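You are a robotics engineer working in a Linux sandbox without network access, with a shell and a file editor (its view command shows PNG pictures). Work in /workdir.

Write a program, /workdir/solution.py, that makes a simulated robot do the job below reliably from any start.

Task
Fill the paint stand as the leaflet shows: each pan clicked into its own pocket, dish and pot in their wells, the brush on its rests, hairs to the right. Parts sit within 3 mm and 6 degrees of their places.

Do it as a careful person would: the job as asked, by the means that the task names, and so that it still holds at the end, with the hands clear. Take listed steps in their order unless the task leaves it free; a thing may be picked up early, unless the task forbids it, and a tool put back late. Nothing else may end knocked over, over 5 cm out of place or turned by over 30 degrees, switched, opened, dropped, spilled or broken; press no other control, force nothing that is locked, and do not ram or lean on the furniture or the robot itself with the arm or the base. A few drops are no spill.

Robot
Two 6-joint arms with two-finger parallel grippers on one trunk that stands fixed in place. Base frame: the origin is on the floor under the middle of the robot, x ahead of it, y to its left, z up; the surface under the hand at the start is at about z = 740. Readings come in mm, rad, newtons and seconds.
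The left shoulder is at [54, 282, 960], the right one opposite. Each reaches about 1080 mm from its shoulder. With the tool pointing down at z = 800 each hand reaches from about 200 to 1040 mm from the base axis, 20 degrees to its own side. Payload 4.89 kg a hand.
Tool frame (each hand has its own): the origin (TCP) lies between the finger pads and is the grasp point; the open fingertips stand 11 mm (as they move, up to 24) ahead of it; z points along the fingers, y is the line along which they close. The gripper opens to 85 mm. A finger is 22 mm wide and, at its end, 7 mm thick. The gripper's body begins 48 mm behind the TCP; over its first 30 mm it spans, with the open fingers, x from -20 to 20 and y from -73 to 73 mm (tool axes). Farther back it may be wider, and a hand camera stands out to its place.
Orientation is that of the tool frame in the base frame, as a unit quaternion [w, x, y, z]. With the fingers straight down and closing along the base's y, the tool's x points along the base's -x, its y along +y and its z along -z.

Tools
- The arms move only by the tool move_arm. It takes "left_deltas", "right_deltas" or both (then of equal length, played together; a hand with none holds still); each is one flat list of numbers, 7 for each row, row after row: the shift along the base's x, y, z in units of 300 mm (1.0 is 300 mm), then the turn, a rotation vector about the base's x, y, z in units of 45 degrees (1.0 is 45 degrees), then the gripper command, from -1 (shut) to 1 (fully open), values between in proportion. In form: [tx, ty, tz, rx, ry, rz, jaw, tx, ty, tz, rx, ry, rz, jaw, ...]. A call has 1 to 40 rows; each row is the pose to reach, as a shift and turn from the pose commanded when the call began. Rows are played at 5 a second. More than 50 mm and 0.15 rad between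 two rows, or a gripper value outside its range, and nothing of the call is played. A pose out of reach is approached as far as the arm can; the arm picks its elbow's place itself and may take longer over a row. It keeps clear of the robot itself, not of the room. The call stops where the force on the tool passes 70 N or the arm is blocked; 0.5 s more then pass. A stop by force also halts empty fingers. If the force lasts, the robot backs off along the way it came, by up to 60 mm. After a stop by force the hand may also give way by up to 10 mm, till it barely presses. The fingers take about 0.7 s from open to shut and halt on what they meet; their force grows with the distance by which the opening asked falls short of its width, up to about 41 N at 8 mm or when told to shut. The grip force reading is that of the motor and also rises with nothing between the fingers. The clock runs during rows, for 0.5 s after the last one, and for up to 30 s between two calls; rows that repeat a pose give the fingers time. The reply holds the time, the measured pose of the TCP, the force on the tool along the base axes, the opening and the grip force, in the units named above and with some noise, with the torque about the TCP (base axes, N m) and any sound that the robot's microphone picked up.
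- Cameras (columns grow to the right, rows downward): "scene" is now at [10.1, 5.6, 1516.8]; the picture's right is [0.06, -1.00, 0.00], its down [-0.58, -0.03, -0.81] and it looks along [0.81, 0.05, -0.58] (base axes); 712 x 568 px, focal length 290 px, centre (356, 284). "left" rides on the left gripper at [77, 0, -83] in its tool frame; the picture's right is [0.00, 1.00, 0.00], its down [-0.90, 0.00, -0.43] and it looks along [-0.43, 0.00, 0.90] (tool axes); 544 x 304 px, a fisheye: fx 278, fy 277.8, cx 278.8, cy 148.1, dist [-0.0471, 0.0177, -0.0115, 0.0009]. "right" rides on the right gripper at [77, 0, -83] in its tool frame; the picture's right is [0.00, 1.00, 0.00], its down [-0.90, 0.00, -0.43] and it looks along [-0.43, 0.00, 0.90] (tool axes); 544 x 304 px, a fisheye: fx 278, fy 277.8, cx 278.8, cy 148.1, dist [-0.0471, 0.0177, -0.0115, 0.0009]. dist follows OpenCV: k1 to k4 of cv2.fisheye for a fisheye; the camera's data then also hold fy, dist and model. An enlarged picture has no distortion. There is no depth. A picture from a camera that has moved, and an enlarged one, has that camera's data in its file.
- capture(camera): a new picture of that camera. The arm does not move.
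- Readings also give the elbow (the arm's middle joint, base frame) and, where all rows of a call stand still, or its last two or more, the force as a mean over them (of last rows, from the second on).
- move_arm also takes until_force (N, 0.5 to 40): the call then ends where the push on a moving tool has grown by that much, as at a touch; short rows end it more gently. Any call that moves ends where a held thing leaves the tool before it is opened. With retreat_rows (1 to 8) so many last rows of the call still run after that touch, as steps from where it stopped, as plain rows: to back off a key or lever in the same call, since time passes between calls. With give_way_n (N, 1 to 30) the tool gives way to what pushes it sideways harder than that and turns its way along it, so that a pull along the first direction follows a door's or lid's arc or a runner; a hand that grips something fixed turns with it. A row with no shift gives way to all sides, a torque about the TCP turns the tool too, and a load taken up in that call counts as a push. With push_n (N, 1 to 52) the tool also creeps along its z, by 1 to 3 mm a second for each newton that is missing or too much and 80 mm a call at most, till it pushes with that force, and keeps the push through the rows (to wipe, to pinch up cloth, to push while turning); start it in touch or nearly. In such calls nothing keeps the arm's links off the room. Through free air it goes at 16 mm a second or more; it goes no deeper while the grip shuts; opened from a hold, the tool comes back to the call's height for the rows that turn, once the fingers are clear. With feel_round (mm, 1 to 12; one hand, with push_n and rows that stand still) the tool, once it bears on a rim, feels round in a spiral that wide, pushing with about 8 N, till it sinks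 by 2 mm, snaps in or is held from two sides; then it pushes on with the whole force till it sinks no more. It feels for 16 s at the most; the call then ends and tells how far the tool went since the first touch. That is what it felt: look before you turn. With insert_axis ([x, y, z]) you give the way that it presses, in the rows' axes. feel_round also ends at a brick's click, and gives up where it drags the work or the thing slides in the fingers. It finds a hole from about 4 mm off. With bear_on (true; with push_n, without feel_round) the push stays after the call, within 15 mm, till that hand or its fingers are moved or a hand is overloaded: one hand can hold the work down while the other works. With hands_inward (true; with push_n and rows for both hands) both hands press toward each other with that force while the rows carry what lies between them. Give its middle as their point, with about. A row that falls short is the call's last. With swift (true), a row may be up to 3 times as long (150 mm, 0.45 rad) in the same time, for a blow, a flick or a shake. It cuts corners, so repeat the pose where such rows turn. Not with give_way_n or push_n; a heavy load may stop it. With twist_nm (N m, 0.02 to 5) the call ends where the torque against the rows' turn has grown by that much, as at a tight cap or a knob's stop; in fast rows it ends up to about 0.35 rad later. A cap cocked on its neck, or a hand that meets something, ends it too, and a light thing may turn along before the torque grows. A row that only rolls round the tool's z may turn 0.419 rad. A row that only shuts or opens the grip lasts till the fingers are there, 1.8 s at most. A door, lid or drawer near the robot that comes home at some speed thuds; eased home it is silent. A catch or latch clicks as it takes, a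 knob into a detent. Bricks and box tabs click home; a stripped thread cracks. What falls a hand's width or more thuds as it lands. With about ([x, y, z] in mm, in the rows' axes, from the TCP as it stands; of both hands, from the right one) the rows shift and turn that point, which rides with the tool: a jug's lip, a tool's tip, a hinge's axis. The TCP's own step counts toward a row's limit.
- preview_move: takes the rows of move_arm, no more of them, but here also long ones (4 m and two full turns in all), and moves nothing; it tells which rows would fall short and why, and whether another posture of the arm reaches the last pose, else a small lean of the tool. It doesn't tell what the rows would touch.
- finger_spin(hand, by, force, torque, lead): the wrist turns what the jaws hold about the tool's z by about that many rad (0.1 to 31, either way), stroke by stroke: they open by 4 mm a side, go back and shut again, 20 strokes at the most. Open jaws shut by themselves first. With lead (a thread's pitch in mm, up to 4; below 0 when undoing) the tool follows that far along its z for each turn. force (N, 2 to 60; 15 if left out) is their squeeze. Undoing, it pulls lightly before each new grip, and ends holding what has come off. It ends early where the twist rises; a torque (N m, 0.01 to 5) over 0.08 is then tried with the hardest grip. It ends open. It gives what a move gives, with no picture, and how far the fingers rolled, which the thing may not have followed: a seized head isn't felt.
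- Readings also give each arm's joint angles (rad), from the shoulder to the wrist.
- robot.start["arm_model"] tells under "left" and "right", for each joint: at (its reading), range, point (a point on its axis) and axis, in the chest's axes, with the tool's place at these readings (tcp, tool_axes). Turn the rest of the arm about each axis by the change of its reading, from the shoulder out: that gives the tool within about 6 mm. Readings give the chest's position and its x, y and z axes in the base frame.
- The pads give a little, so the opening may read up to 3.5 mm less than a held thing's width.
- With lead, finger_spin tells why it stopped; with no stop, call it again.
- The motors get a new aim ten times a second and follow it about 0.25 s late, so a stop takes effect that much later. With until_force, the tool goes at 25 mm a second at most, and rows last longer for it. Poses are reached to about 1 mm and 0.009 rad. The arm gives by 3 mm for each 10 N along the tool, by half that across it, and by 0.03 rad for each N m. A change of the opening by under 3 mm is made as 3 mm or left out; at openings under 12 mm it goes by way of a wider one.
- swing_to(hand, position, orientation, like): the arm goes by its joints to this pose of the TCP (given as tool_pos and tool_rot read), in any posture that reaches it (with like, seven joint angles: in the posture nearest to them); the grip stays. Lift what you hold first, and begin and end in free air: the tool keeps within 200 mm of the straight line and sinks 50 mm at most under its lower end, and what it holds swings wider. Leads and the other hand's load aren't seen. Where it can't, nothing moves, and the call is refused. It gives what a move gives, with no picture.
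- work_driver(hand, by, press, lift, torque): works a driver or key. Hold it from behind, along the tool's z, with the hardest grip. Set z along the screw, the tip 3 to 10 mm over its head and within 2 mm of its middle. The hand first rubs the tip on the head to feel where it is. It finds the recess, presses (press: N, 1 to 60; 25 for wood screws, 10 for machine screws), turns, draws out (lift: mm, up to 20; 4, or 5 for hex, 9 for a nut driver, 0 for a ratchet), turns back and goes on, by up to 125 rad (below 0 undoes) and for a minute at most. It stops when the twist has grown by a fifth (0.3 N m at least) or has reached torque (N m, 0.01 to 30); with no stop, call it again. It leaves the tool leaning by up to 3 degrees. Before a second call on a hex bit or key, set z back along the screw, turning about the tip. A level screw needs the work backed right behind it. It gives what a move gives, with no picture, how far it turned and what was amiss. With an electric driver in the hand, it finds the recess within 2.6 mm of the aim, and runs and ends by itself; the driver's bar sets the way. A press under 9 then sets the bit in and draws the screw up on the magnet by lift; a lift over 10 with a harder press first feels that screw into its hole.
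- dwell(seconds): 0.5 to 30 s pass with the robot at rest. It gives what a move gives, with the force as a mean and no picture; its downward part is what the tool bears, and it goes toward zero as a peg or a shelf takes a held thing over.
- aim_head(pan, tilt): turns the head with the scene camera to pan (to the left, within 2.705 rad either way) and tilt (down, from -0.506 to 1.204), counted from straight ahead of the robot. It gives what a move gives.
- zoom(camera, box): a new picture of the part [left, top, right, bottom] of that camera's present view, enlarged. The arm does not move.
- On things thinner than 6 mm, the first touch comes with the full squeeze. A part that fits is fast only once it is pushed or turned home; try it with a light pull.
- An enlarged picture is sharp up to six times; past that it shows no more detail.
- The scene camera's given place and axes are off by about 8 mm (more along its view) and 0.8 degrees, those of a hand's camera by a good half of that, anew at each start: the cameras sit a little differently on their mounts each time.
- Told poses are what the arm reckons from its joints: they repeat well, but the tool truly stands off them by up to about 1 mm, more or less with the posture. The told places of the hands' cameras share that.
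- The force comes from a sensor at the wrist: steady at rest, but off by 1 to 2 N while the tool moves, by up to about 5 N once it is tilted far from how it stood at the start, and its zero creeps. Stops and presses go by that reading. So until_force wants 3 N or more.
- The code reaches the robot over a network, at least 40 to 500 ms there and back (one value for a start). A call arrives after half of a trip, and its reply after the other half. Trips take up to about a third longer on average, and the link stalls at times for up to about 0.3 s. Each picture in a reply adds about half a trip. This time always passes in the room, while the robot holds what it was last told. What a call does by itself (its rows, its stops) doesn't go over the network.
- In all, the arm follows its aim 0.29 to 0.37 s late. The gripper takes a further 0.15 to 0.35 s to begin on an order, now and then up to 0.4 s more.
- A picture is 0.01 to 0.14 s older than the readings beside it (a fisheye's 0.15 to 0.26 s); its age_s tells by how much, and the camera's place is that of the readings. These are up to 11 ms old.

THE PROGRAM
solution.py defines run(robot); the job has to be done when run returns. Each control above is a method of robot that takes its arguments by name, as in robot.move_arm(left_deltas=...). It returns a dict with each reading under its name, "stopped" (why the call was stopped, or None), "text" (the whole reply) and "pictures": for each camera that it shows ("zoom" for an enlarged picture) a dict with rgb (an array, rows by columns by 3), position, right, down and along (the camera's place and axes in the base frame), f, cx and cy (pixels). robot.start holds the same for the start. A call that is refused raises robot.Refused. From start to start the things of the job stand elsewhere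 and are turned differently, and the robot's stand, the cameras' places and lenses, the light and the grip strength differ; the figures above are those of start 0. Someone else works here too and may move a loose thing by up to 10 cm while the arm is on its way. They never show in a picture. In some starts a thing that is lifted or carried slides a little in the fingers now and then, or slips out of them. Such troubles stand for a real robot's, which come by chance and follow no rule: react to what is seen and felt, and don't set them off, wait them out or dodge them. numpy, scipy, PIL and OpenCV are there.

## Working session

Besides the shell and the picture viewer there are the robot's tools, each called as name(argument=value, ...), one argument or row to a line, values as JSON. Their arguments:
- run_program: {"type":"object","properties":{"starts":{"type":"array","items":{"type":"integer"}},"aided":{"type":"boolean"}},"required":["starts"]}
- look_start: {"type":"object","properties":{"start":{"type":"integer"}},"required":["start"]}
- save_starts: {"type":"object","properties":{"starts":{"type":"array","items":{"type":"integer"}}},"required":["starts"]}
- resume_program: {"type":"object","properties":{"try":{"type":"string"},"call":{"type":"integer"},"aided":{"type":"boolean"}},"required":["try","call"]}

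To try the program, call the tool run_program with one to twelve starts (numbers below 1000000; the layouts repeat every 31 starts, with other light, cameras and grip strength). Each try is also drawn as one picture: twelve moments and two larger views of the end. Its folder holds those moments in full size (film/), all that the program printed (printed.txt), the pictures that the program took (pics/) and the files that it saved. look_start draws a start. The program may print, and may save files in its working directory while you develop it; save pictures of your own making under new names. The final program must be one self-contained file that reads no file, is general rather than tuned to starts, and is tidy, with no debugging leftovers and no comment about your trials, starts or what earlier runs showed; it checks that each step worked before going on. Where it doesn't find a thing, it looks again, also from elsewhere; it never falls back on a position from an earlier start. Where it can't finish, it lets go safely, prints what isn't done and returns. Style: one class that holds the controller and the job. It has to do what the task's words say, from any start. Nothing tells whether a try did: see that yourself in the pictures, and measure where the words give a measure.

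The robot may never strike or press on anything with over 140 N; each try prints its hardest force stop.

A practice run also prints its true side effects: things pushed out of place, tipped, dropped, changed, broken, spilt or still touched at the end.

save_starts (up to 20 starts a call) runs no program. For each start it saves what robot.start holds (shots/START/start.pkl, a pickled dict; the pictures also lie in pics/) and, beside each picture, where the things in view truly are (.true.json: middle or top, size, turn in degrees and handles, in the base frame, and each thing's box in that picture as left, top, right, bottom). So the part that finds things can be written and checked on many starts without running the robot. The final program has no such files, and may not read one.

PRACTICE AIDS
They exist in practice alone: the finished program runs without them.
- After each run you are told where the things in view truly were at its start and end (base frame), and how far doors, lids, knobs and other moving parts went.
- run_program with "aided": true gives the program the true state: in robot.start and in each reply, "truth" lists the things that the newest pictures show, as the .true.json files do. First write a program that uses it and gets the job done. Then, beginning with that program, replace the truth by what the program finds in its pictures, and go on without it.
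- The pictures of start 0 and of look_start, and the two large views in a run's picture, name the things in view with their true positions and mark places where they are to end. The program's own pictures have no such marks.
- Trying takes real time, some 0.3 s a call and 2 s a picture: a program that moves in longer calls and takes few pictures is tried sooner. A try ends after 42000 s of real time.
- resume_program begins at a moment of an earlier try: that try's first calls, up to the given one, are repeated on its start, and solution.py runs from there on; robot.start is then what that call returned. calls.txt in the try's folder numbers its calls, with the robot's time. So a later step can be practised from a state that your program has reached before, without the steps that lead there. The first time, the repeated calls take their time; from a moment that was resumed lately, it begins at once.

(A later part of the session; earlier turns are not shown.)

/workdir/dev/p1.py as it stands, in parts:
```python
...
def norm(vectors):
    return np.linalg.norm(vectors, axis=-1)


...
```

View /workdir/dev/a.png

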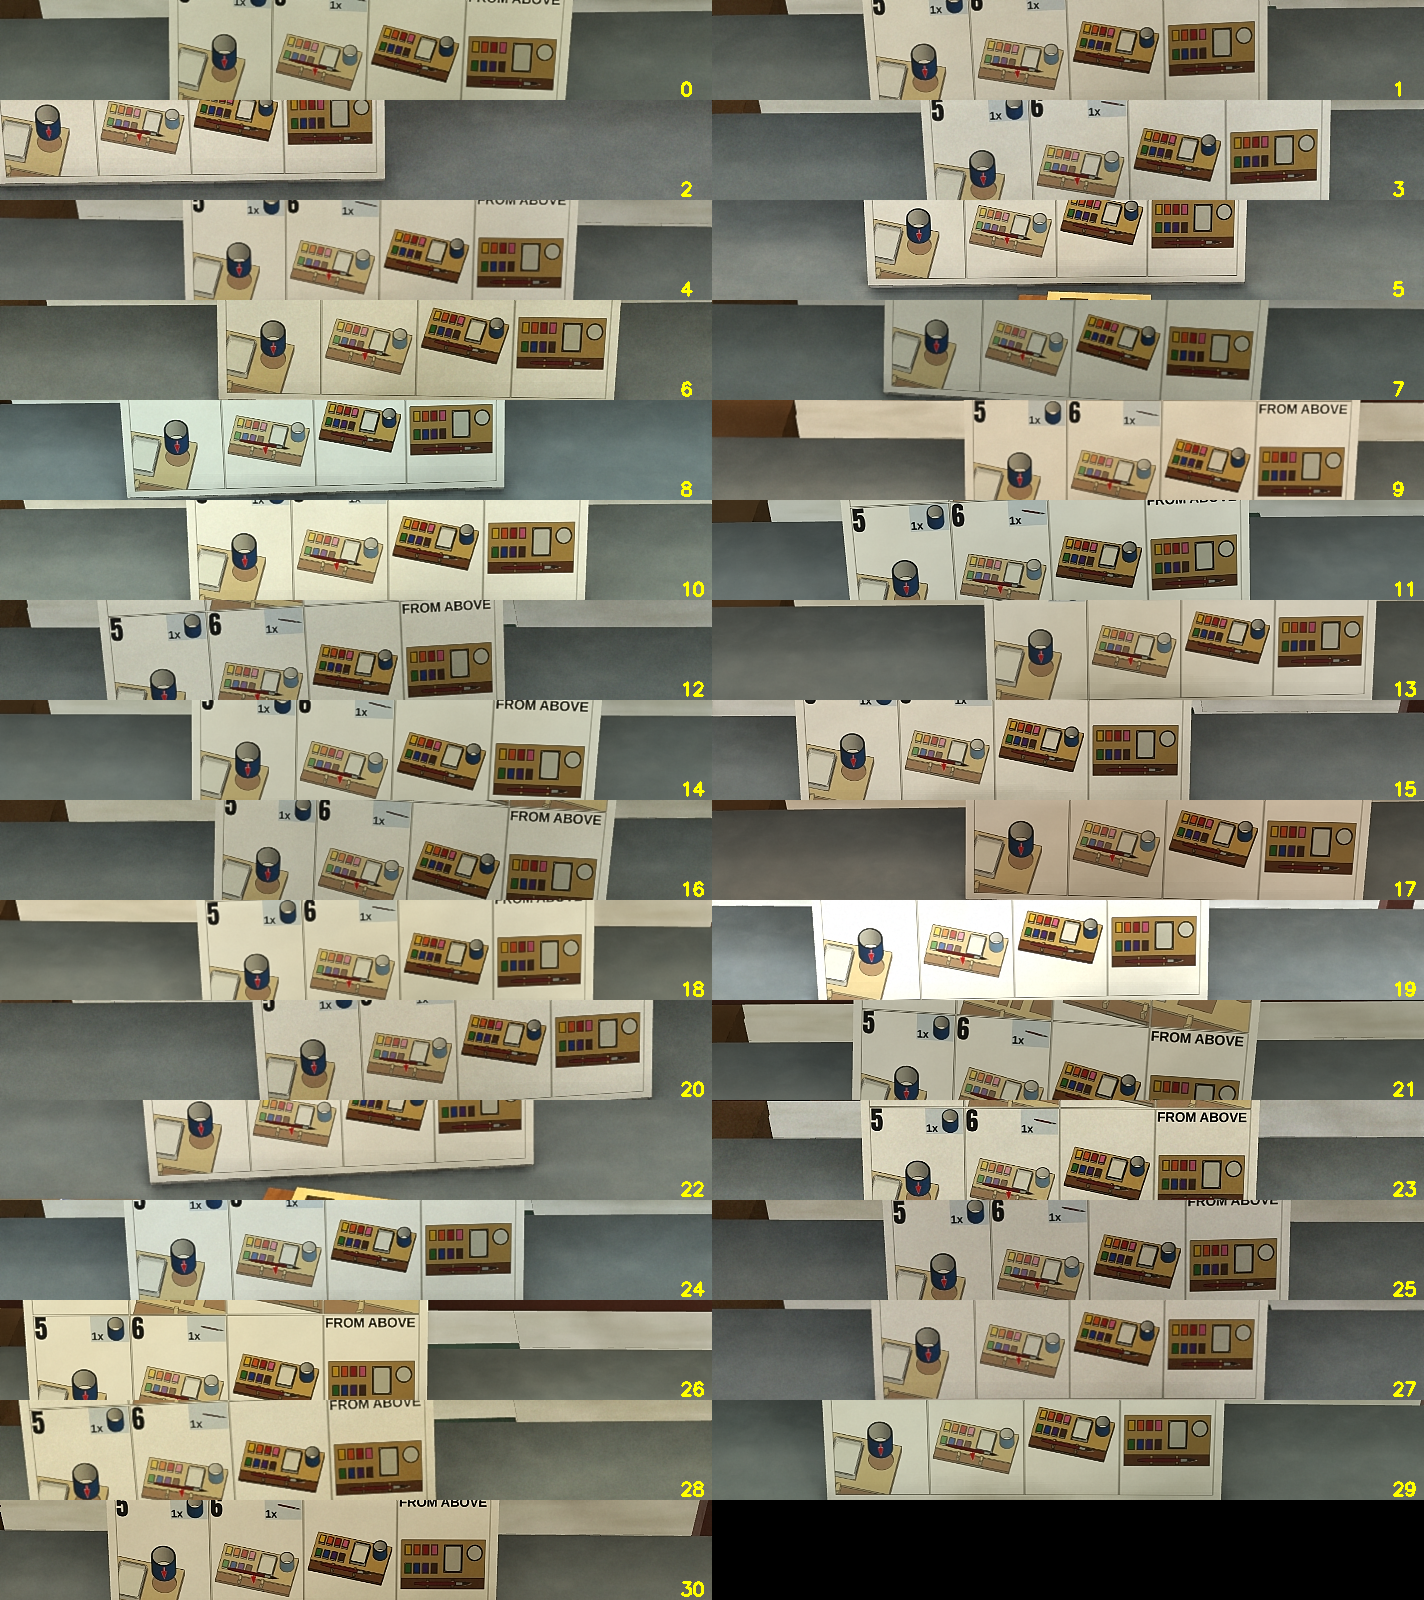

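run_program(
  starts=[43,44,45,46,47,48,49,50,51],
)

```text
start 43: the program ran to its end; ended at 616 s after 347 calls; force stops 0; side effects: none; picture: runs/022_start43/film.png
truly, at the start (base frame, mm): wooden paint stand middle [818.0, 12.0, 754.0], turned -85.0 degrees; enamel mixing dish middle [873.0, -248.0, 753.0], turned -85.0 degrees; enamel water pot middle [880.0, -348.0, 770.0], turned -89.0 degrees; red mop brush middle [764.0, -301.0, 759.0], turned -89.0 degrees; yellow paint pan middle [852.0, 247.0, 750.0], turned -84.0 degrees; orange paint pan middle [783.0, 370.0, 750.0], turned 170.0 degrees; red paint pan middle [901.0, 284.0, 750.0], turned -88.0 degrees; pink paint pan middle [748.0, 272.0, 750.0], turned 49.0 degrees; green paint pan middle [837.0, 344.0, 750.0], turned -84.0 degrees; blue paint pan middle [900.0, 226.0, 750.0], turned -86.0 degrees; purple paint pan middle [812.0, 300.0, 750.0], turned 29.0 degrees; brown paint pan middle [915.0, 338.0, 750.0], turned -16.0 degrees; water pot tray middle [839.0, -298.0, 750.0], turned -89.0 degrees; paint pan tray middle [835.0, 286.0, 746.0], turned -91.0 degrees
truly, at the end (base frame, mm): wooden paint stand middle [817.0, 13.0, 754.0], turned -85.0 degrees; enamel mixing dish middle [837.0, -15.0, 761.0], turned -85.0 degrees; enamel water pot middle [859.0, -77.0, 778.0], turned -68.0 degrees; red mop brush middle [762.0, 6.0, 767.0], turned -85.0 degrees; yellow paint pan middle [851.0, 121.0, 759.0], turned -85.0 degrees; orange paint pan middle [853.0, 95.0, 759.0], turned 95.0 degrees; red paint pan middle [856.0, 69.0, 759.0], turned -85.0 degrees; pink paint pan middle [858.0, 43.0, 759.0], turned -85.0 degrees; green paint pan middle [797.0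, 116.0, 759.0], turned -85.0 degrees; blue paint pan middle [800.0, 90.0, 759.0], turned -85.0 degrees; purple paint pan middle [802.0, 64.0, 759.0], turned -85.0 degrees; brown paint pan middle [804.0, 38.0, 759.0], turned -85.0 degrees; yellow t-shirt middle [829.0, 612.0, 778.0], its own corners (two of the hem, then the upper outer ends) [[772.0, 616.0, 745.0], [810.0, 610.0, 745.0], [854.0, 516.0, 745.0], [782.0, 691.0, 745.0]], the middle of its top edge [924.0, 605.0, 745.0], 20% lying open; water pot tray middle [840.0, -298.0, 750.0], turned -89.0 degrees; paint pan tray middle [835.0, 286.0, 746.0], turned -91.0 degrees; plywood shirt bin middle [830.0, 605.0, 765.0], turned -90.0 degrees
yellow pan: it is gone
The stand is filled.

start 44: the program ran to its end; ended at 621 s after 406 calls; force stops 0; side effects: none; picture: runs/022_start44/film.png
truly, at the start (base frame, mm): wooden paint stand middle [919.0, -108.0, 754.0], turned 177.0 degrees; enamel mixing dish middle [923.0, -325.0, 753.0], turned -98.0 degrees; enamel water pot middle [908.0, -424.0, 770.0], turned -102.0 degrees; red mop brush middle [805.0, -354.0, 759.0], turned -102.0 degrees; yellow paint pan middle [863.0, 200.0, 750.0], turned -54.0 degrees; orange paint pan middle [858.0, 299.0, 750.0], turned -155.0 degrees; red paint pan middle [951.0, 231.0, 750.0], turned -46.0 degrees; pink paint pan middle [812.0, 178.0, 750.0], turned -95.0 degrees; green paint pan middle [903.0, 260.0, 750.0], turned -62.0 degrees; blue paint pan middle [955.0, 133.0, 750.0], turned 175.0 degrees; purple paint pan middle [819.0, 235.0, 750.0], turned -103.0 degrees; brown paint pan middle [958.0, 276.0, 750.0], turned -102.0 degrees; water pot tray middle [879.0, -367.0, 750.0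], turned -102.0 degrees
truly, at the end (base frame, mm): wooden paint stand middle [918.0, -107.0, 754.0], turned 176.0 degrees; enamel mixing dish middle [888.0, -123.0, 761.0], turned -4.0 degrees; enamel water pot middle [822.0, -134.0, 778.0], turned -78.0 degrees; red mop brush middle [920.0, -51.0, 767.0], turned 176.0 degrees; yellow paint pan middle [1019.0, -156.0, 759.0], turned -3.0 degrees; orange paint pan middle [993.0, -155.0, 759.0], turned 176.0 degrees; red paint pan middle [967.0, -153.0, 759.0], turned -4.0 degrees; pink paint pan middle [941.0, -152.0, 759.0], turned -4.0 degrees; green paint pan middle [1022.0, -103.0, 759.0], turned -3.0 degrees; blue paint pan middle [996.0, -101.0, 759.0], turned 176.0 degrees; purple paint pan middle [970.0, -99.0, 759.0], turned 176.0 degrees; brown paint pan middle [944.0, -98.0, 759.0], turned 176.0 degrees; yellow t-shirt middle [879.0, 512.0, 778.0], its own corners (two of the hem, then the upper outer ends) [[822.0, 516.0, 745.0], [860.0, 510.0, 745.0], [904.0, 416.0, 745.0], [832.0, 591.0, 745.0]], the middle of its top edge [974.0, 505.0, 745.0], 20% lying open
truly, parts that move: brown mailer front wall turns from 90 (shut) to 0 (open) degrees: 0 at the start, 0 to 0 on the way, 0 at the end
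red pan: it is gone
blue pan: the fingers missed it
blue pan: the fingers missed it
The stand is filled.

start 45: the program ran to its end; ended at 565 s after 387 calls; force stops 0; side effects: none; picture: runs/022_start45/film.png
truly, at the start (base frame, mm): wooden paint stand middle [838.0, -17.0, 754.0], turned -87.0 degrees; enamel mixing dish middle [873.0, -268.0, 753.0], turned -85.0 degrees; enamel water pot middle [879.0, -368.0, 770.0], turned -89.0 degrees; red mop brush middle [763.0, -321.0, 759.0], turned -89.0 degrees; yellow paint pan middle [845.0, 182.0, 750.0], turned -90.0 degrees; orange paint pan middle [753.0, 247.0, 750.0], turned 37.0 degrees; red paint pan middle [870.0, 230.0, 750.0], turned 24.0 degrees; pink paint pan middle [779.0, 182.0, 750.0], turned -88.0 degrees; green paint pan middle [845.0, 298.0, 750.0], turned -83.0 degrees; blue paint pan middle [921.0, 185.0, 750.0], turned 3.0 degrees; purple paint pan middle [828.0, 225.0, 750.0], turned 12.0 degrees; brown paint pan middle [911.0, 298.0, 750.0], turned -95.0 degrees; water pot tray middle [838.0, -319.0, 750.0], turned -89.0 degrees; paint pan tray middle [845.0, 240.0, 746.0], turned -90.0 degrees
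truly, at the end (base frame, mm): wooden paint stand middle [836.0, -18.0, 754.0], turned -85.0 degrees; enamel mixing dish middle [856.0, -46.0, 761.0], turned -87.0 degrees; enamel water pot middle [878.0, -108.0, 778.0], turned -93.0 degrees; red mop brush middle [780.0, -24.0, 767.0], turned -85.0 degrees; yellow paint pan middle [869.0, 90.0, 759.0], turned -85.0 degrees; orange paint pan middle [872.0, 64.0, 759.0], turned -85.0 degrees; red paint pan middle [874.0, 38.0, 759.0], turned -85.0 degrees; pink paint pan middle [876.0, 12.0, 759.0], turned -84.0 degrees; green paint pan middle [815.0, 85.0, 759.0], turned -85.0 degrees; blue paint pan middle [818.0, 59.0, 759.0], turned -85.0 degrees; purple paint pan middle [820.0, 33.0, 759.0], turned -85.0 degrees; brown paint pan middle [823.0, 7.0, 759.0], turned 95.0 degrees; yellow t-shirt middle [829.0, 562.0, 778.0], its own corners (two of the hem, then the upper outer ends) [[772.0, 566.0, 745.0], [810.0, 560.0, 745.0], [854.0, 466.0, 745.0], [782.0, 641.0, 745.0]], the middle of its top edge [924.0, 555.0, 745.0], 20% lying open; plywood shirt bin middle [830.0, 555.0, 765.0], turned -90.0 degrees; water pot tray middle [839.0, -319.0, 750.0], turned -89.0 degrees
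red pan: it is gone
The stand is filled.

start 46: the program ran to its end; ended at 597 s after 386 calls; force stops 0; side effects: none; picture: runs/022_start46/film.png
truly, at the start (base frame, mm): wooden paint stand middle [885.0, 88.0, 754.0], turned -6.0 degrees; enamel mixing dish middle [862.0, -188.0, 753.0], turned -75.0 degrees; enamel water pot middle [886.0, -285.0, 770.0], turned -79.0 degrees; red mop brush middle [764.0, -260.0, 759.0], turned -79.0 degrees; yellow paint pan middle [846.0, 269.0, 750.0], turned -102.0 degrees; orange paint pan middle [806.0, 396.0, 750.0], turned -98.0 degrees; red paint pan middle [923.0, 312.0, 750.0], turned -99.0 degrees; pink paint pan middle [751.0, 268.0, 750.0], turned -53.0 degrees; green paint pan middle [870.0, 382.0, 750.0], turned -95.0 degrees; blue paint pan middle [911.0, 255.0, 750.0], turned -97.0 degrees; purple paint pan middle [765.0, 354.0, 750.0], turned 161.0 degrees; brown paint pan middle [935.0, 369.0, 750.0], turned -107.0 degrees; paint pan tray middle [858.0, 325.0, 746.0], turned -102.0 degrees; water pot tray middle [837.0, -244.0, 750.0], turned -79.0 degrees; yellow t-shirt middle [829.0, 662.0, 778.0], its own corners (two of the hem, then the upper outer ends) [[772.0, 666.0, 745.0], [810.0, 660.0, 745.0], [854.0, 566.0, 745.0], [782.0, 741.0, 745.0]], the middle of its top edge [924.0, 655.0, 745.0], 20% lying open; plywood shirt bin middle [830.0, 655.0, 765.0], turned -90.0 degrees
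truly, at the end (base frame, mm): wooden paint stand middle [890.0, 86.0, 754.0], turned -7.0 degrees; enamel mixing dish middle [921.0, 98.0, 761.0], turned -7.0 degrees; enamel water pot middle [987.0, 108.0, 778.0], turned -51.0 degrees; red mop brush middle [884.0, 30.0, 767.0], turned -7.0 degrees; yellow paint pan middle [791.0, 140.0, 759.0], turned 173.0 degrees; orange paint pan middle [817.0, 137.0, 759.0], turned 173.0 degrees; red paint pan middle [843.0, 134.0, 759.0], turned 174.0 degrees; pink paint pan middle [869.0, 131.0, 759.0], turned -6.0 degrees; green paint pan middle [785.0, 87.0, 759.0], turned 173.0 degrees; blue paint pan middle [811.0, 84.0, 759.0], turned 173.0 degrees; purple paint pan middle [837.0, 81.0, 759.0], turned 173.0 degrees; brown paint pan middle [863.0, 78.0, 759.0], turned 173.0 degrees
The stand is filled.

start 47: the program ran to its end; ended at 601 s after 390 calls; force stops 0; side effects: none; picture: runs/022_start47/film.png
truly, at the start (base frame, mm): wooden paint stand middle [840.0, -28.0, 754.0], turned -88.0 degrees; enamel mixing dish middle [872.0, -298.0, 753.0], turned -85.0 degrees; enamel water pot middle [879.0, -398.0, 770.0], turned -89.0 degrees; red mop brush middle [764.0, -352.0, 759.0], turned -89.0 degrees; yellow paint pan middle [860.0, 160.0, 750.0], turned -38.0 degrees; orange paint pan middle [778.0, 297.0, 750.0], turned -88.0 degrees; red paint pan middle [908.0, 234.0, 750.0], turned -89.0 degrees; pink paint pan middle [815.0, 173.0, 750.0], turned 66.0 degrees; green paint pan middle [862.0, 315.0, 750.0], turned 85.0 degrees; blue paint pan middle [923.0, 159.0, 750.0], turned -174.0 degrees; purple paint pan middle [776.0, 254.0, 750.0], turned -117.0 degrees; brown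 paint pan middle [910.0, 292.0, 750.0], turned -97.0 degrees; paint pan tray middle [842.0, 237.0, 746.0], turned -92.0 degrees; water pot tray middle [838.0, -349.0, 750.0], turned -89.0 degrees
truly, at the end (base frame, mm): wooden paint stand middle [839.0, -26.0, 754.0], turned -88.0 degrees; enamel mixing dish middle [859.0, -56.0, 761.0], turned -88.0 degrees; enamel water pot middle [876.0, -118.0, 778.0], turned -92.0 degrees; red mop brush middle [783.0, -30.0, 767.0], turned -88.0 degrees; yellow paint pan middle [878.0, 80.0, 759.0], turned -88.0 degrees; orange paint pan middle [879.0, 54.0, 759.0], turned -88.0 degrees; red paint pan middle [880.0, 28.0, 759.0], turned -88.0 degrees; pink paint pan middle [881.0, 2.0, 759.0], turned -88.0 degrees; green paint pan middle [824.0, 78.0, 759.0], turned -88.0 degrees; blue paint pan middle [825.0, 52.0, 759.0], turned 92.0 degrees; purple paint pan middle [826.0, 26.0, 759.0], turned 92.0 degrees; brown paint pan middle [827.0, 0.0, 759.0], turned 92.0 degrees; yellow t-shirt middle [829.0, 562.0, 778.0], its own corners (two of the hem, then the upper outer ends) [[772.0, 566.0, 745.0], [810.0, 560.0, 745.0], [854.0, 466.0, 745.0], [782.0, 641.0, 745.0]], the middle of its top edge [924.0, 555.0, 745.0], 20% lying open; plywood shirt bin middle [830.0, 555.0, 765.0], turned -90.0 degrees; water pot tray middle [839.0, -349.0, 750.0], turned -89.0 degrees
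The stand is filled.

start 48: the program ran to its end; ended at 706 s after 372 calls; force stops 0; side effects: none; picture: runs/022_start48/film.png
truly, at the start (base frame, mm): wooden paint stand middle [806.0, -113.0, 754.0], turned -167.0 degrees; enamel mixing dish middle [884.0, -357.0, 753.0], turned -94.0 degrees; enamel water pot middle [875.0, -457.0, 770.0], turned -98.0 degrees; red mop brush middle [768.0, -393.0, 759.0], turned -98.0 degrees; yellow paint pan middle [874.0, 101.0, 750.0], turned 18.0 degrees; orange paint pan middle [782.0, 235.0, 750.0], turned -84.0 degrees; red paint pan middle [916.0, 182.0, 750.0], turned -85.0 degrees; pink paint pan middle [787.0, 119.0, 750.0], turned -86.0 degrees; green paint pan middle [823.0, 246.0, 750.0], turned -177.0 degrees; blue paint pan middle [918.0, 124.0, 750.0], turned -83.0 degrees; purple paint pan middle [784.0, 177.0, 750.0], turned -94.0 degrees; brown paint pan middle [921.0, 222.0, 750.0], turned -93.0 degrees; water pot tray middle [843.0, -402.0, 750.0], turned -98.0 degrees; paint pan tray middle [850.0, 179.0, 746.0], turned -88.0 degrees
truly, at the end (base frame, mm): wooden paint stand middle [803.0, -113.0, 754.0], turned -166.0 degrees; enamel mixing dish middle [779.0, -137.0, 761.0], turned 14.0 degrees; enamel water pot middle [720.0, -168.0, 778.0], turned -88.0 degrees; red mop brush middle [788.0, -59.0, 767.0], turned -166.0 degrees; yellow paint pan middle [914.0, -130.0, 759.0], turned 14.0 degrees; orange paint pan middle [889.0, -136.0, 759.0], turned 14.0 degrees; red paint pan middle [864.0, -142.0, 759.0], turned 14.0 degrees; pink paint pan middle [838.0, -148.0, 759.0], turned 13.0 degrees; green paint pan middle [901.0, -77.0, 759.0], turned -166.0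 degrees; blue paint pan middle [876.0, -84.0, 759.0], turned 13.0 degrees; purple paint pan middle [851.0, -90.0, 759.0], turned 14.0 degrees; brown paint pan middle [826.0, -96.0, 759.0], turned 14.0 degrees; yellow t-shirt middle [829.0, 512.0, 778.0], its own corners (two of the hem, then the upper outer ends) [[772.0, 516.0, 745.0], [810.0, 510.0, 745.0], [854.0, 416.0, 745.0], [782.0, 591.0, 745.0]], the middle of its top edge [924.0, 505.0, 745.0], 20% lying open; plywood shirt bin middle [830.0, 505.0, 765.0], turned -90.0 degrees; water pot tray middle [842.0, -402.0, 750.0], turned -98.0 degrees
The stand is filled.

start 49: the program ran to its end; ended at 846 s after 399 calls; force stops 0; side effects: none; picture: runs/022_start49/film.png
truly, at the start (base frame, mm): wooden paint stand middle [799.0, 37.0, 754.0], turned 28.0 degrees; enamel mixing dish middle [873.0, -268.0, 753.0], turned -92.0 degrees; enamel water pot middle [867.0, -368.0, 770.0], turned -96.0 degrees; red mop brush middle [758.0, -307.0, 759.0], turned -96.0 degrees; yellow paint pan middle [845.0, 232.0, 750.0], turned -90.0 degrees; orange paint pan middle [785.0, 363.0, 750.0], turned -150.0 degrees; red paint pan middle [895.0, 315.0, 750.0], turned -161.0 degrees; pink paint pan middle [771.0, 210.0, 750.0], turned 140.0 degrees; green paint pan middle [845.0, 348.0, 750.0], turned -83.0 degrees; blue paint pan middle [911.0, 232.0, 750.0], turned -85.0 degrees; purple paint pan middle [754.0, 274.0, 750.0], turned -152.0 degrees; brown paint pan middle [924.0, 363.0, 750.0], turned 80.0 degrees; paint pan tray middle [845.0, 290.0, 746.0], turned -90.0 degrees; water pot tray middle [832.0, -314.0, 750.0], turned -96.0 degrees; yellow t-shirt middle [829.0,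 612.0, 778.0], its own corners (two of the hem, then the upper outer ends) [[772.0, 616.0, 745.0], [810.0, 610.0, 745.0], [854.0, 516.0, 745.0], [782.0, 691.0, 745.0]], the middle of its top edge [924.0, 605.0, 745.0], 20% lying open; plywood shirt bin middle [830.0, 605.0, 765.0], turned -90.0 degrees
truly, at the end (base frame, mm): wooden paint stand middle [797.0, 36.0, 754.0], turned 27.0 degrees; enamel mixing dish middle [816.0, 65.0, 761.0], turned -153.0 degrees; enamel water pot middle [865.0, 109.0, 778.0], turned -74.0 degrees; red mop brush middle [824.0, -14.0, 767.0], turned 27.0 degrees; yellow paint pan middle [685.0, 26.0, 759.0], turned 28.0 degrees; orange paint pan middle [708.0, 38.0, 759.0], turned -153.0 degrees; red paint pan middle [731.0, 50.0, 759.0], turned -153.0 degrees; pink paint pan middle [755.0, 62.0, 759.0], turned -153.0 degrees; green paint pan middle [710.0, -22.0, 759.0], turned 28.0 degrees; blue paint pan middle [733.0, -10.0, 759.0], turned 28.0 degrees; purple paint pan middle [756.0, 2.0, 759.0], turned -153.0 degrees; brown paint pan middle [779.0, 14.0, 759.0], turned 28.0 degrees; water pot tray middle [833.0, -314.0, 750.0], turned -96.0 degrees; yellow t-shirt middle [829.0, 612.0, 778.0], its own corners (two of the hem, then the upper outer ends) [[772.0, 616.0, 745.0], [810.0, 610.0, 745.0], [854.0, 516.0, 745.0], [782.0, 691.0, 745.0]], the middle of its top edge [924.0, 605.0, 745.0], 20% lying open; plywood shirt bin middle [830.0, 605.0, 765.0], turned -90.0 degrees
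The stand is filled.

start 50: the program ran to its end; ended at 634 s after 372 calls; force stops 0; side effects: none; picture: runs/022_start50/film.png
truly, at the start (base frame, mm): wooden paint stand middle [855.0, 48.0, 754.0], turned -179.0 degrees; enamel mixing dish middle [860.0, -182.0, 753.0], turned -82.0 degrees; enamel water pot middle [872.0, -282.0, 770.0], turned -86.0 degrees; red mop brush middle [754.0, -241.0, 759.0], turned -86.0 degrees; yellow paint pan middle [866.0, 292.0, 750.0], turned -93.0 degrees; orange paint pan middle [806.0, 412.0, 750.0], turned -89.0 degrees; red paint pan middle [935.0, 347.0, 750.0], turned -90.0 degrees; pink paint pan middle [784.0, 295.0, 750.0], turned 132.0 degrees; green paint pan middle [872.0, 408.0, 750.0], turned -86.0 degrees; blue paint pan middle [932.0, 289.0, 750.0], turned -88.0 degrees; purple paint pan middle [783.0, 359.0, 750.0], turned 104.0 degrees; brown paint pan middle [938.0, 405.0, 750.0], turned -98.0 degrees; paint pan tray middle [869.0, 350.0, 746.0], turned -93.0 degrees; water pot tray middle [829.0, -235.0, 750.0], turned -86.0 degrees; yellow t-shirt middle [829.0, 662.0, 778.0], its own corners (two of the hem, then the upper outer ends) [[772.0, 666.0, 745.0], [810.0, 660.0, 745.0], [854.0, 566.0, 745.0], [782.0, 741.0, 745.0]], the middle of its top edge [924.0, 655.0, 745.0], 20% lying open
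truly, at the end (base frame, mm): wooden paint stand middle [854.0, 48.0, 754.0], turned -179.0 degrees; enamel mixing dish middle [825.0, 30.0, 761.0], turned 1.0 degrees; enamel water pot middle [760.0, 12.0, 778.0], turned -53.0 degrees; red mop brush middle [850.0, 104.0, 767.0], turned -179.0 degrees; yellow paint pan middle [959.0, 8.0, 759.0], turned -179.0 degrees; orange paint pan middle [933.0, 7.0, 759.0], turned -178.0 degrees; red paint pan middle [907.0, 7.0, 759.0], turned -179.0 degrees; pink paint pan middle [881.0, 6.0, 759.0], turned -178.0 degrees; green paint pan middle [957.0, 62.0, 759.0], turned -178.0 degrees; blue paint pan middle [931.0, 61.0, 759.0], turned 2.0 degrees; purple paint pan middle [905.0, 61.0, 759.0], turned -178.0 degrees; brown paint pan middle [879.0, 60.0, 759.0], turned -178.0 degrees
The stand is filled.

start 51: the program ran to its end; ended at 614 s after 364 calls; force stops 0; side effects: none; picture: runs/022_start51/film.png
truly, at the start (base frame, mm): wooden paint stand middle [832.0, -37.0, 754.0], turned 16.0 degrees; enamel mixing dish middle [888.0, -268.0, 753.0], turned -96.0 degrees; enamel water pot middle [876.0, -367.0, 770.0], turned -100.0 degrees; red mop brush middle [771.0, -300.0, 759.0], turned -100.0 degrees; yellow paint pan middle [860.0, 153.0, 750.0], turned 86.0 degrees; orange paint pan middle [774.0, 287.0, 750.0], turned -86.0 degrees; red paint pan middle [905.0, 228.0, 750.0], turned -87.0 degrees; pink paint pan middle [773.0, 171.0, 750.0], turned -88.0 degrees; green paint pan middle [840.0, 286.0, 750.0], turned -83.0 degrees; blue paint pan middle [915.0, 165.0, 750.0], turned 39.0 degrees; purple paint pan middle [763.0, 220.0, 750.0], turned 31.0 degrees; brown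 paint pan middle [906.0, 286.0, 750.0], turned -95.0 degrees; water pot tray middle [845.0, -311.0, 750.0], turned -100.0 degrees
truly, at the end (base frame, mm): wooden paint stand middle [831.0, -37.0, 754.0], turned 16.0 degrees; enamel mixing dish middle [855.0, -13.0, 761.0], turned 16.0 degrees; enamel water pot middle [912.0, 22.0, 778.0], turned -72.0 degrees; red mop brush middle [848.0, -90.0, 767.0], turned 16.0 degrees; yellow paint pan middle [719.0, -24.0, 759.0], turned -164.0 degrees; orange paint pan middle [744.0, -17.0, 759.0], turned 16.0 degrees; red paint pan middle [769.0, -9.0, 759.0], turned 16.0 degrees; pink paint pan middle [794.0, -2.0, 759.0], turned 16.0 degrees; green paint pan middle [734.0, -76.0, 759.0], turned 16.0 degrees; blue paint pan middle [759.0, -68.0, 759.0], turned 16.0 degrees; purple paint pan middle [784.0, -61.0, 759.0], turned 16.0 degrees; brown paint pan middle [809.0, -54.0, 759.0], turned -164.0 degrees; yellow t-shirt middle [829.0, 562.0, 778.0], its own corners (two of the hem, then the upper outer ends) [[772.0, 566.0, 745.0], [810.0, 560.0, 745.0], [854.0, 466.0, 745.0], [782.0, 641.0, 745.0]], the middle of its top edge [924.0, 555.0, 745.0], 20% lying open; plywood shirt bin middle [830.0, 555.0, 765.0], turned -90.0 degrees; water pot tray middle [845.0, -311.0, 750.0], turned -100.0 degrees
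red pan: it is gone
The stand is filled.
```

```bash
cd /workdir && cat > dev/chk.py <<'E'
import numpy as np,sys
N=['dish','pot','brush','y','o','r','p','g','b','pu','br']
S=[(30,17),(94,34),(1.5,-56)]+[(-104+26*k,y) for y in (43,-11) for k in range(4)]
def chk(name,txt):
    a=np.array([[float(v) for v in t.split()] for t in txt.split(';')])
    st,P=a[0],a[1:]
    # the stand's yaw is rounded to a degree: take the best within that rounding
    best=None
    for d in np.linspace(-.5,.5,11):
        c,s=np.cos(np.radians(st[2]+d)),np.sin(np.radians(st[2]+d))
        e=np.linalg.norm((P[:,:2]-st[:2])@np.array([[c,-s],[s,c]])-S,axis=1)
        if best is None or e.max()<best.max(): best=e
        if abs(d)<1e-9: raw=e
    t=np.abs((P[:,2]-st[2]+90)%180-90); t[1]=0; t[2]=abs((P[2,2]-st[2]+180)%360-180)
    print(name,'worst mm %.1f (%s), raw %.1f; worst deg %.0f'%(best.max(),N[best.argmax()],raw.max(),t.max()))
for l in sys.stdin:
    if l.strip(): chk(*l.split(':'))
E
python dev/chk.py <<'E'
43:817 13 -85;837 -15 -85;859 -77 0;762 6 -85;851 121 -85;853 95 95;856 69 -85;858 43 -85;797 116 -85;800 90 -85;802 64 -85;804 38 -85
44:918 -107 176;888 -123 -4;822 -134 0;920 -51 176;1019 -156 -3;993 -155 176;967 -153 -4;941 -152 -4;1022 -103 -3;996 -101 176;970 -99 176;944 -98 176
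45:836 -18 -85;856 -46 -87;878 -108 0;780 -24 -85;869 90 -85;872 64 -85;874 38 -85;876 12 -84;815 85 -85;818 59 -85;820 33 -85;823 7 95
46:890 86 -7;921 98 -7;987 108 0;884 30 -7;791 140 173;817 137 173;843 134 174;869 131 -6;785 87 173;811 84 173;837 81 173;863 78 173
47:839 -26 -88;859 -56 -88;876 -118 0;783 -30 -88;878 80 -88;879 54 -88;880 28 -88;881 2 -88;824 78 -88;825 52 92;826 26 92;827 0 92
48:803 -113 -166;779 -137 14;720 -168 0;788 -59 -166;914 -130 14;889 -136 14;864 -142 14;838 -148 13;901 -77 -166;876 -84 13;851 -90 14;826 -96 14
49:797 36 27;816 65 -153;865 109 0;824 -14 27;685 26 28;708 38 -153;731 50 -153;755 62 -153;710 -22 28;733 -10 28;756 2 -153;779 14 28
50:854 48 -179;825 30 1;760 12 0;850 104 -179;959 8 -179;933 7 -178;907 7 -179;881 6 -178;957 62 -178;931 61 2;905 61 -178;879 60 -178
51:831 -37 16;855 -13 16;912 22 0;848 -90 16;719 -24 -164;744 -17 16;769 -9 16;794 -2 16;734 -76 16;759 -68 16;784 -61 16;809 -54 -164
E
cat dev/pic.py; sed -n 190,275p runs/022_start44/calls.txt | tr '\n' ';'
```

```text
43 worst mm 0.9 (brush), raw 0.9; worst deg 0
44 worst mm 1.3 (dish), raw 1.6; worst deg 1
45 worst mm 0.8 (g), raw 1.0; worst deg 2
46 worst mm 1.5 (dish), raw 1.7; worst deg 1
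47 worst mm 1.9 (dish), raw 2.1; worst deg 0
48 worst mm 1.0 (dish), raw 1.0; worst deg 1
49 worst mm 0.9 (brush), raw 1.2; worst deg 1
50 worst mm 1.0 (brush), raw 1.5; worst deg 1
51 worst mm 0.8 (b), raw 1.1; worst deg 0
import glob,re,sys
def folder(s):
    a=str(s).split('/');return glob.glob(f"/workdir/runs/{int(a[0]):03d}_start{a[1] if a[1:] else '*'}")[0]
def pics(R):
    """call number -> picture file"""
    fs=sorted((f for f in glob.glob(R+'/pics/*.png') if not f.split('/')[-1].startswith('000_')),key=lambda f:int(f.split('/')[-1].split('_')[0]))
    ns=[int(re.match(r'\s*(\d+)',l).group(1)) for l in open(R+'/calls.txt') if re.match(r'\s*\d+',l) and ('zoom' in l or 'capture' in l)]
    return dict(zip(ns[::-1],fs[::-1]))
if __name__=='__main__':
    R=folder(sys.argv[1]);p=pics(R);print(' '.join(p[int(n)] for n in sys.argv[2:]))
190 290.7 s move_arm;191 292.7 s move_arm;192 294.8 s move_arm;193 296.5 s move_arm;194 297.8 s move_arm;195 297.9 s zoom;196 298.1 s zoom;197 299.7 s move_arm;198 299.8 s zoom;199 302.1 s move_arm;200 304.4 s move_arm;201 306.3 s move_arm;202 307.8 s move_arm;203 309.2 s move_arm;204 311.3 s move_arm;205 311.4 s zoom;206 313.1 s move_arm;207 313.2 s zoom;208 315.4 s move_arm;209 317.9 s move_arm;210 320.8 s move_arm;211 322.3 s move_arm;212 323.6 s move_arm;213 325.0 s move_arm;214 325.2 s zoom;215 326.9 s move_arm;216 327.0 s zoom;217 329.5 s move_arm;218 336.2 s move_arm;219 338.1 s move_arm;220 339.6 s move_arm;221 341.1 s move_arm;222 344.8 s move_arm;223 344.9 s zoom;224 345.2 s zoom;225 345.3 s zoom;226 345.4 s zoom;227 345.6 s zoom;228 345.8 s zoom;229 351.8 s move_arm;230 351.9 s zoom;231 353.6 s move_arm;232 353.7 s zoom;233 355.9 s move_arm;234 358.4 s move_arm;235 360.1 s move_arm;236 361.8 s move_arm;237 363.1 s move_arm;238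 366.1 s move_arm;239 368.0 s move_arm;240 370.1 s move_arm;241 371.8 s move_arm;242 373.1 s move_arm;243 373.2 s zoom;244 374.9 s move_arm;245 375.0 s zoom;246 377.8 s move_arm;247 380.1 s move_arm;248 381.6 s move_arm;249 384.4 s move_arm;250 385.7 s move_arm;251 385.8 s zoom;252 386.0 s zoom;253 387.4 s move_arm;254 389.4 s move_arm;255 391.5 s move_arm;256 393.2 s move_arm;257 394.5 s move_arm;258 394.6 s zoom;259 394.9 s zoom;260 396.5 s move_arm;261 396.5 s zoom;262 398.6 s move_arm;263 400.9 s move_arm;264 402.8 s move_arm;265 404.2 s move_arm;266 405.6 s move_arm;267 408.9 s move_arm;268 409.0 s zoom;269 410.7 s move_arm;270 410.8 s zoom;271 413.4 s move_arm;272 415.7 s move_arm;273 417.2 s move_arm;274 420.5 s move_arm;275 421.8 s move_arm;
```

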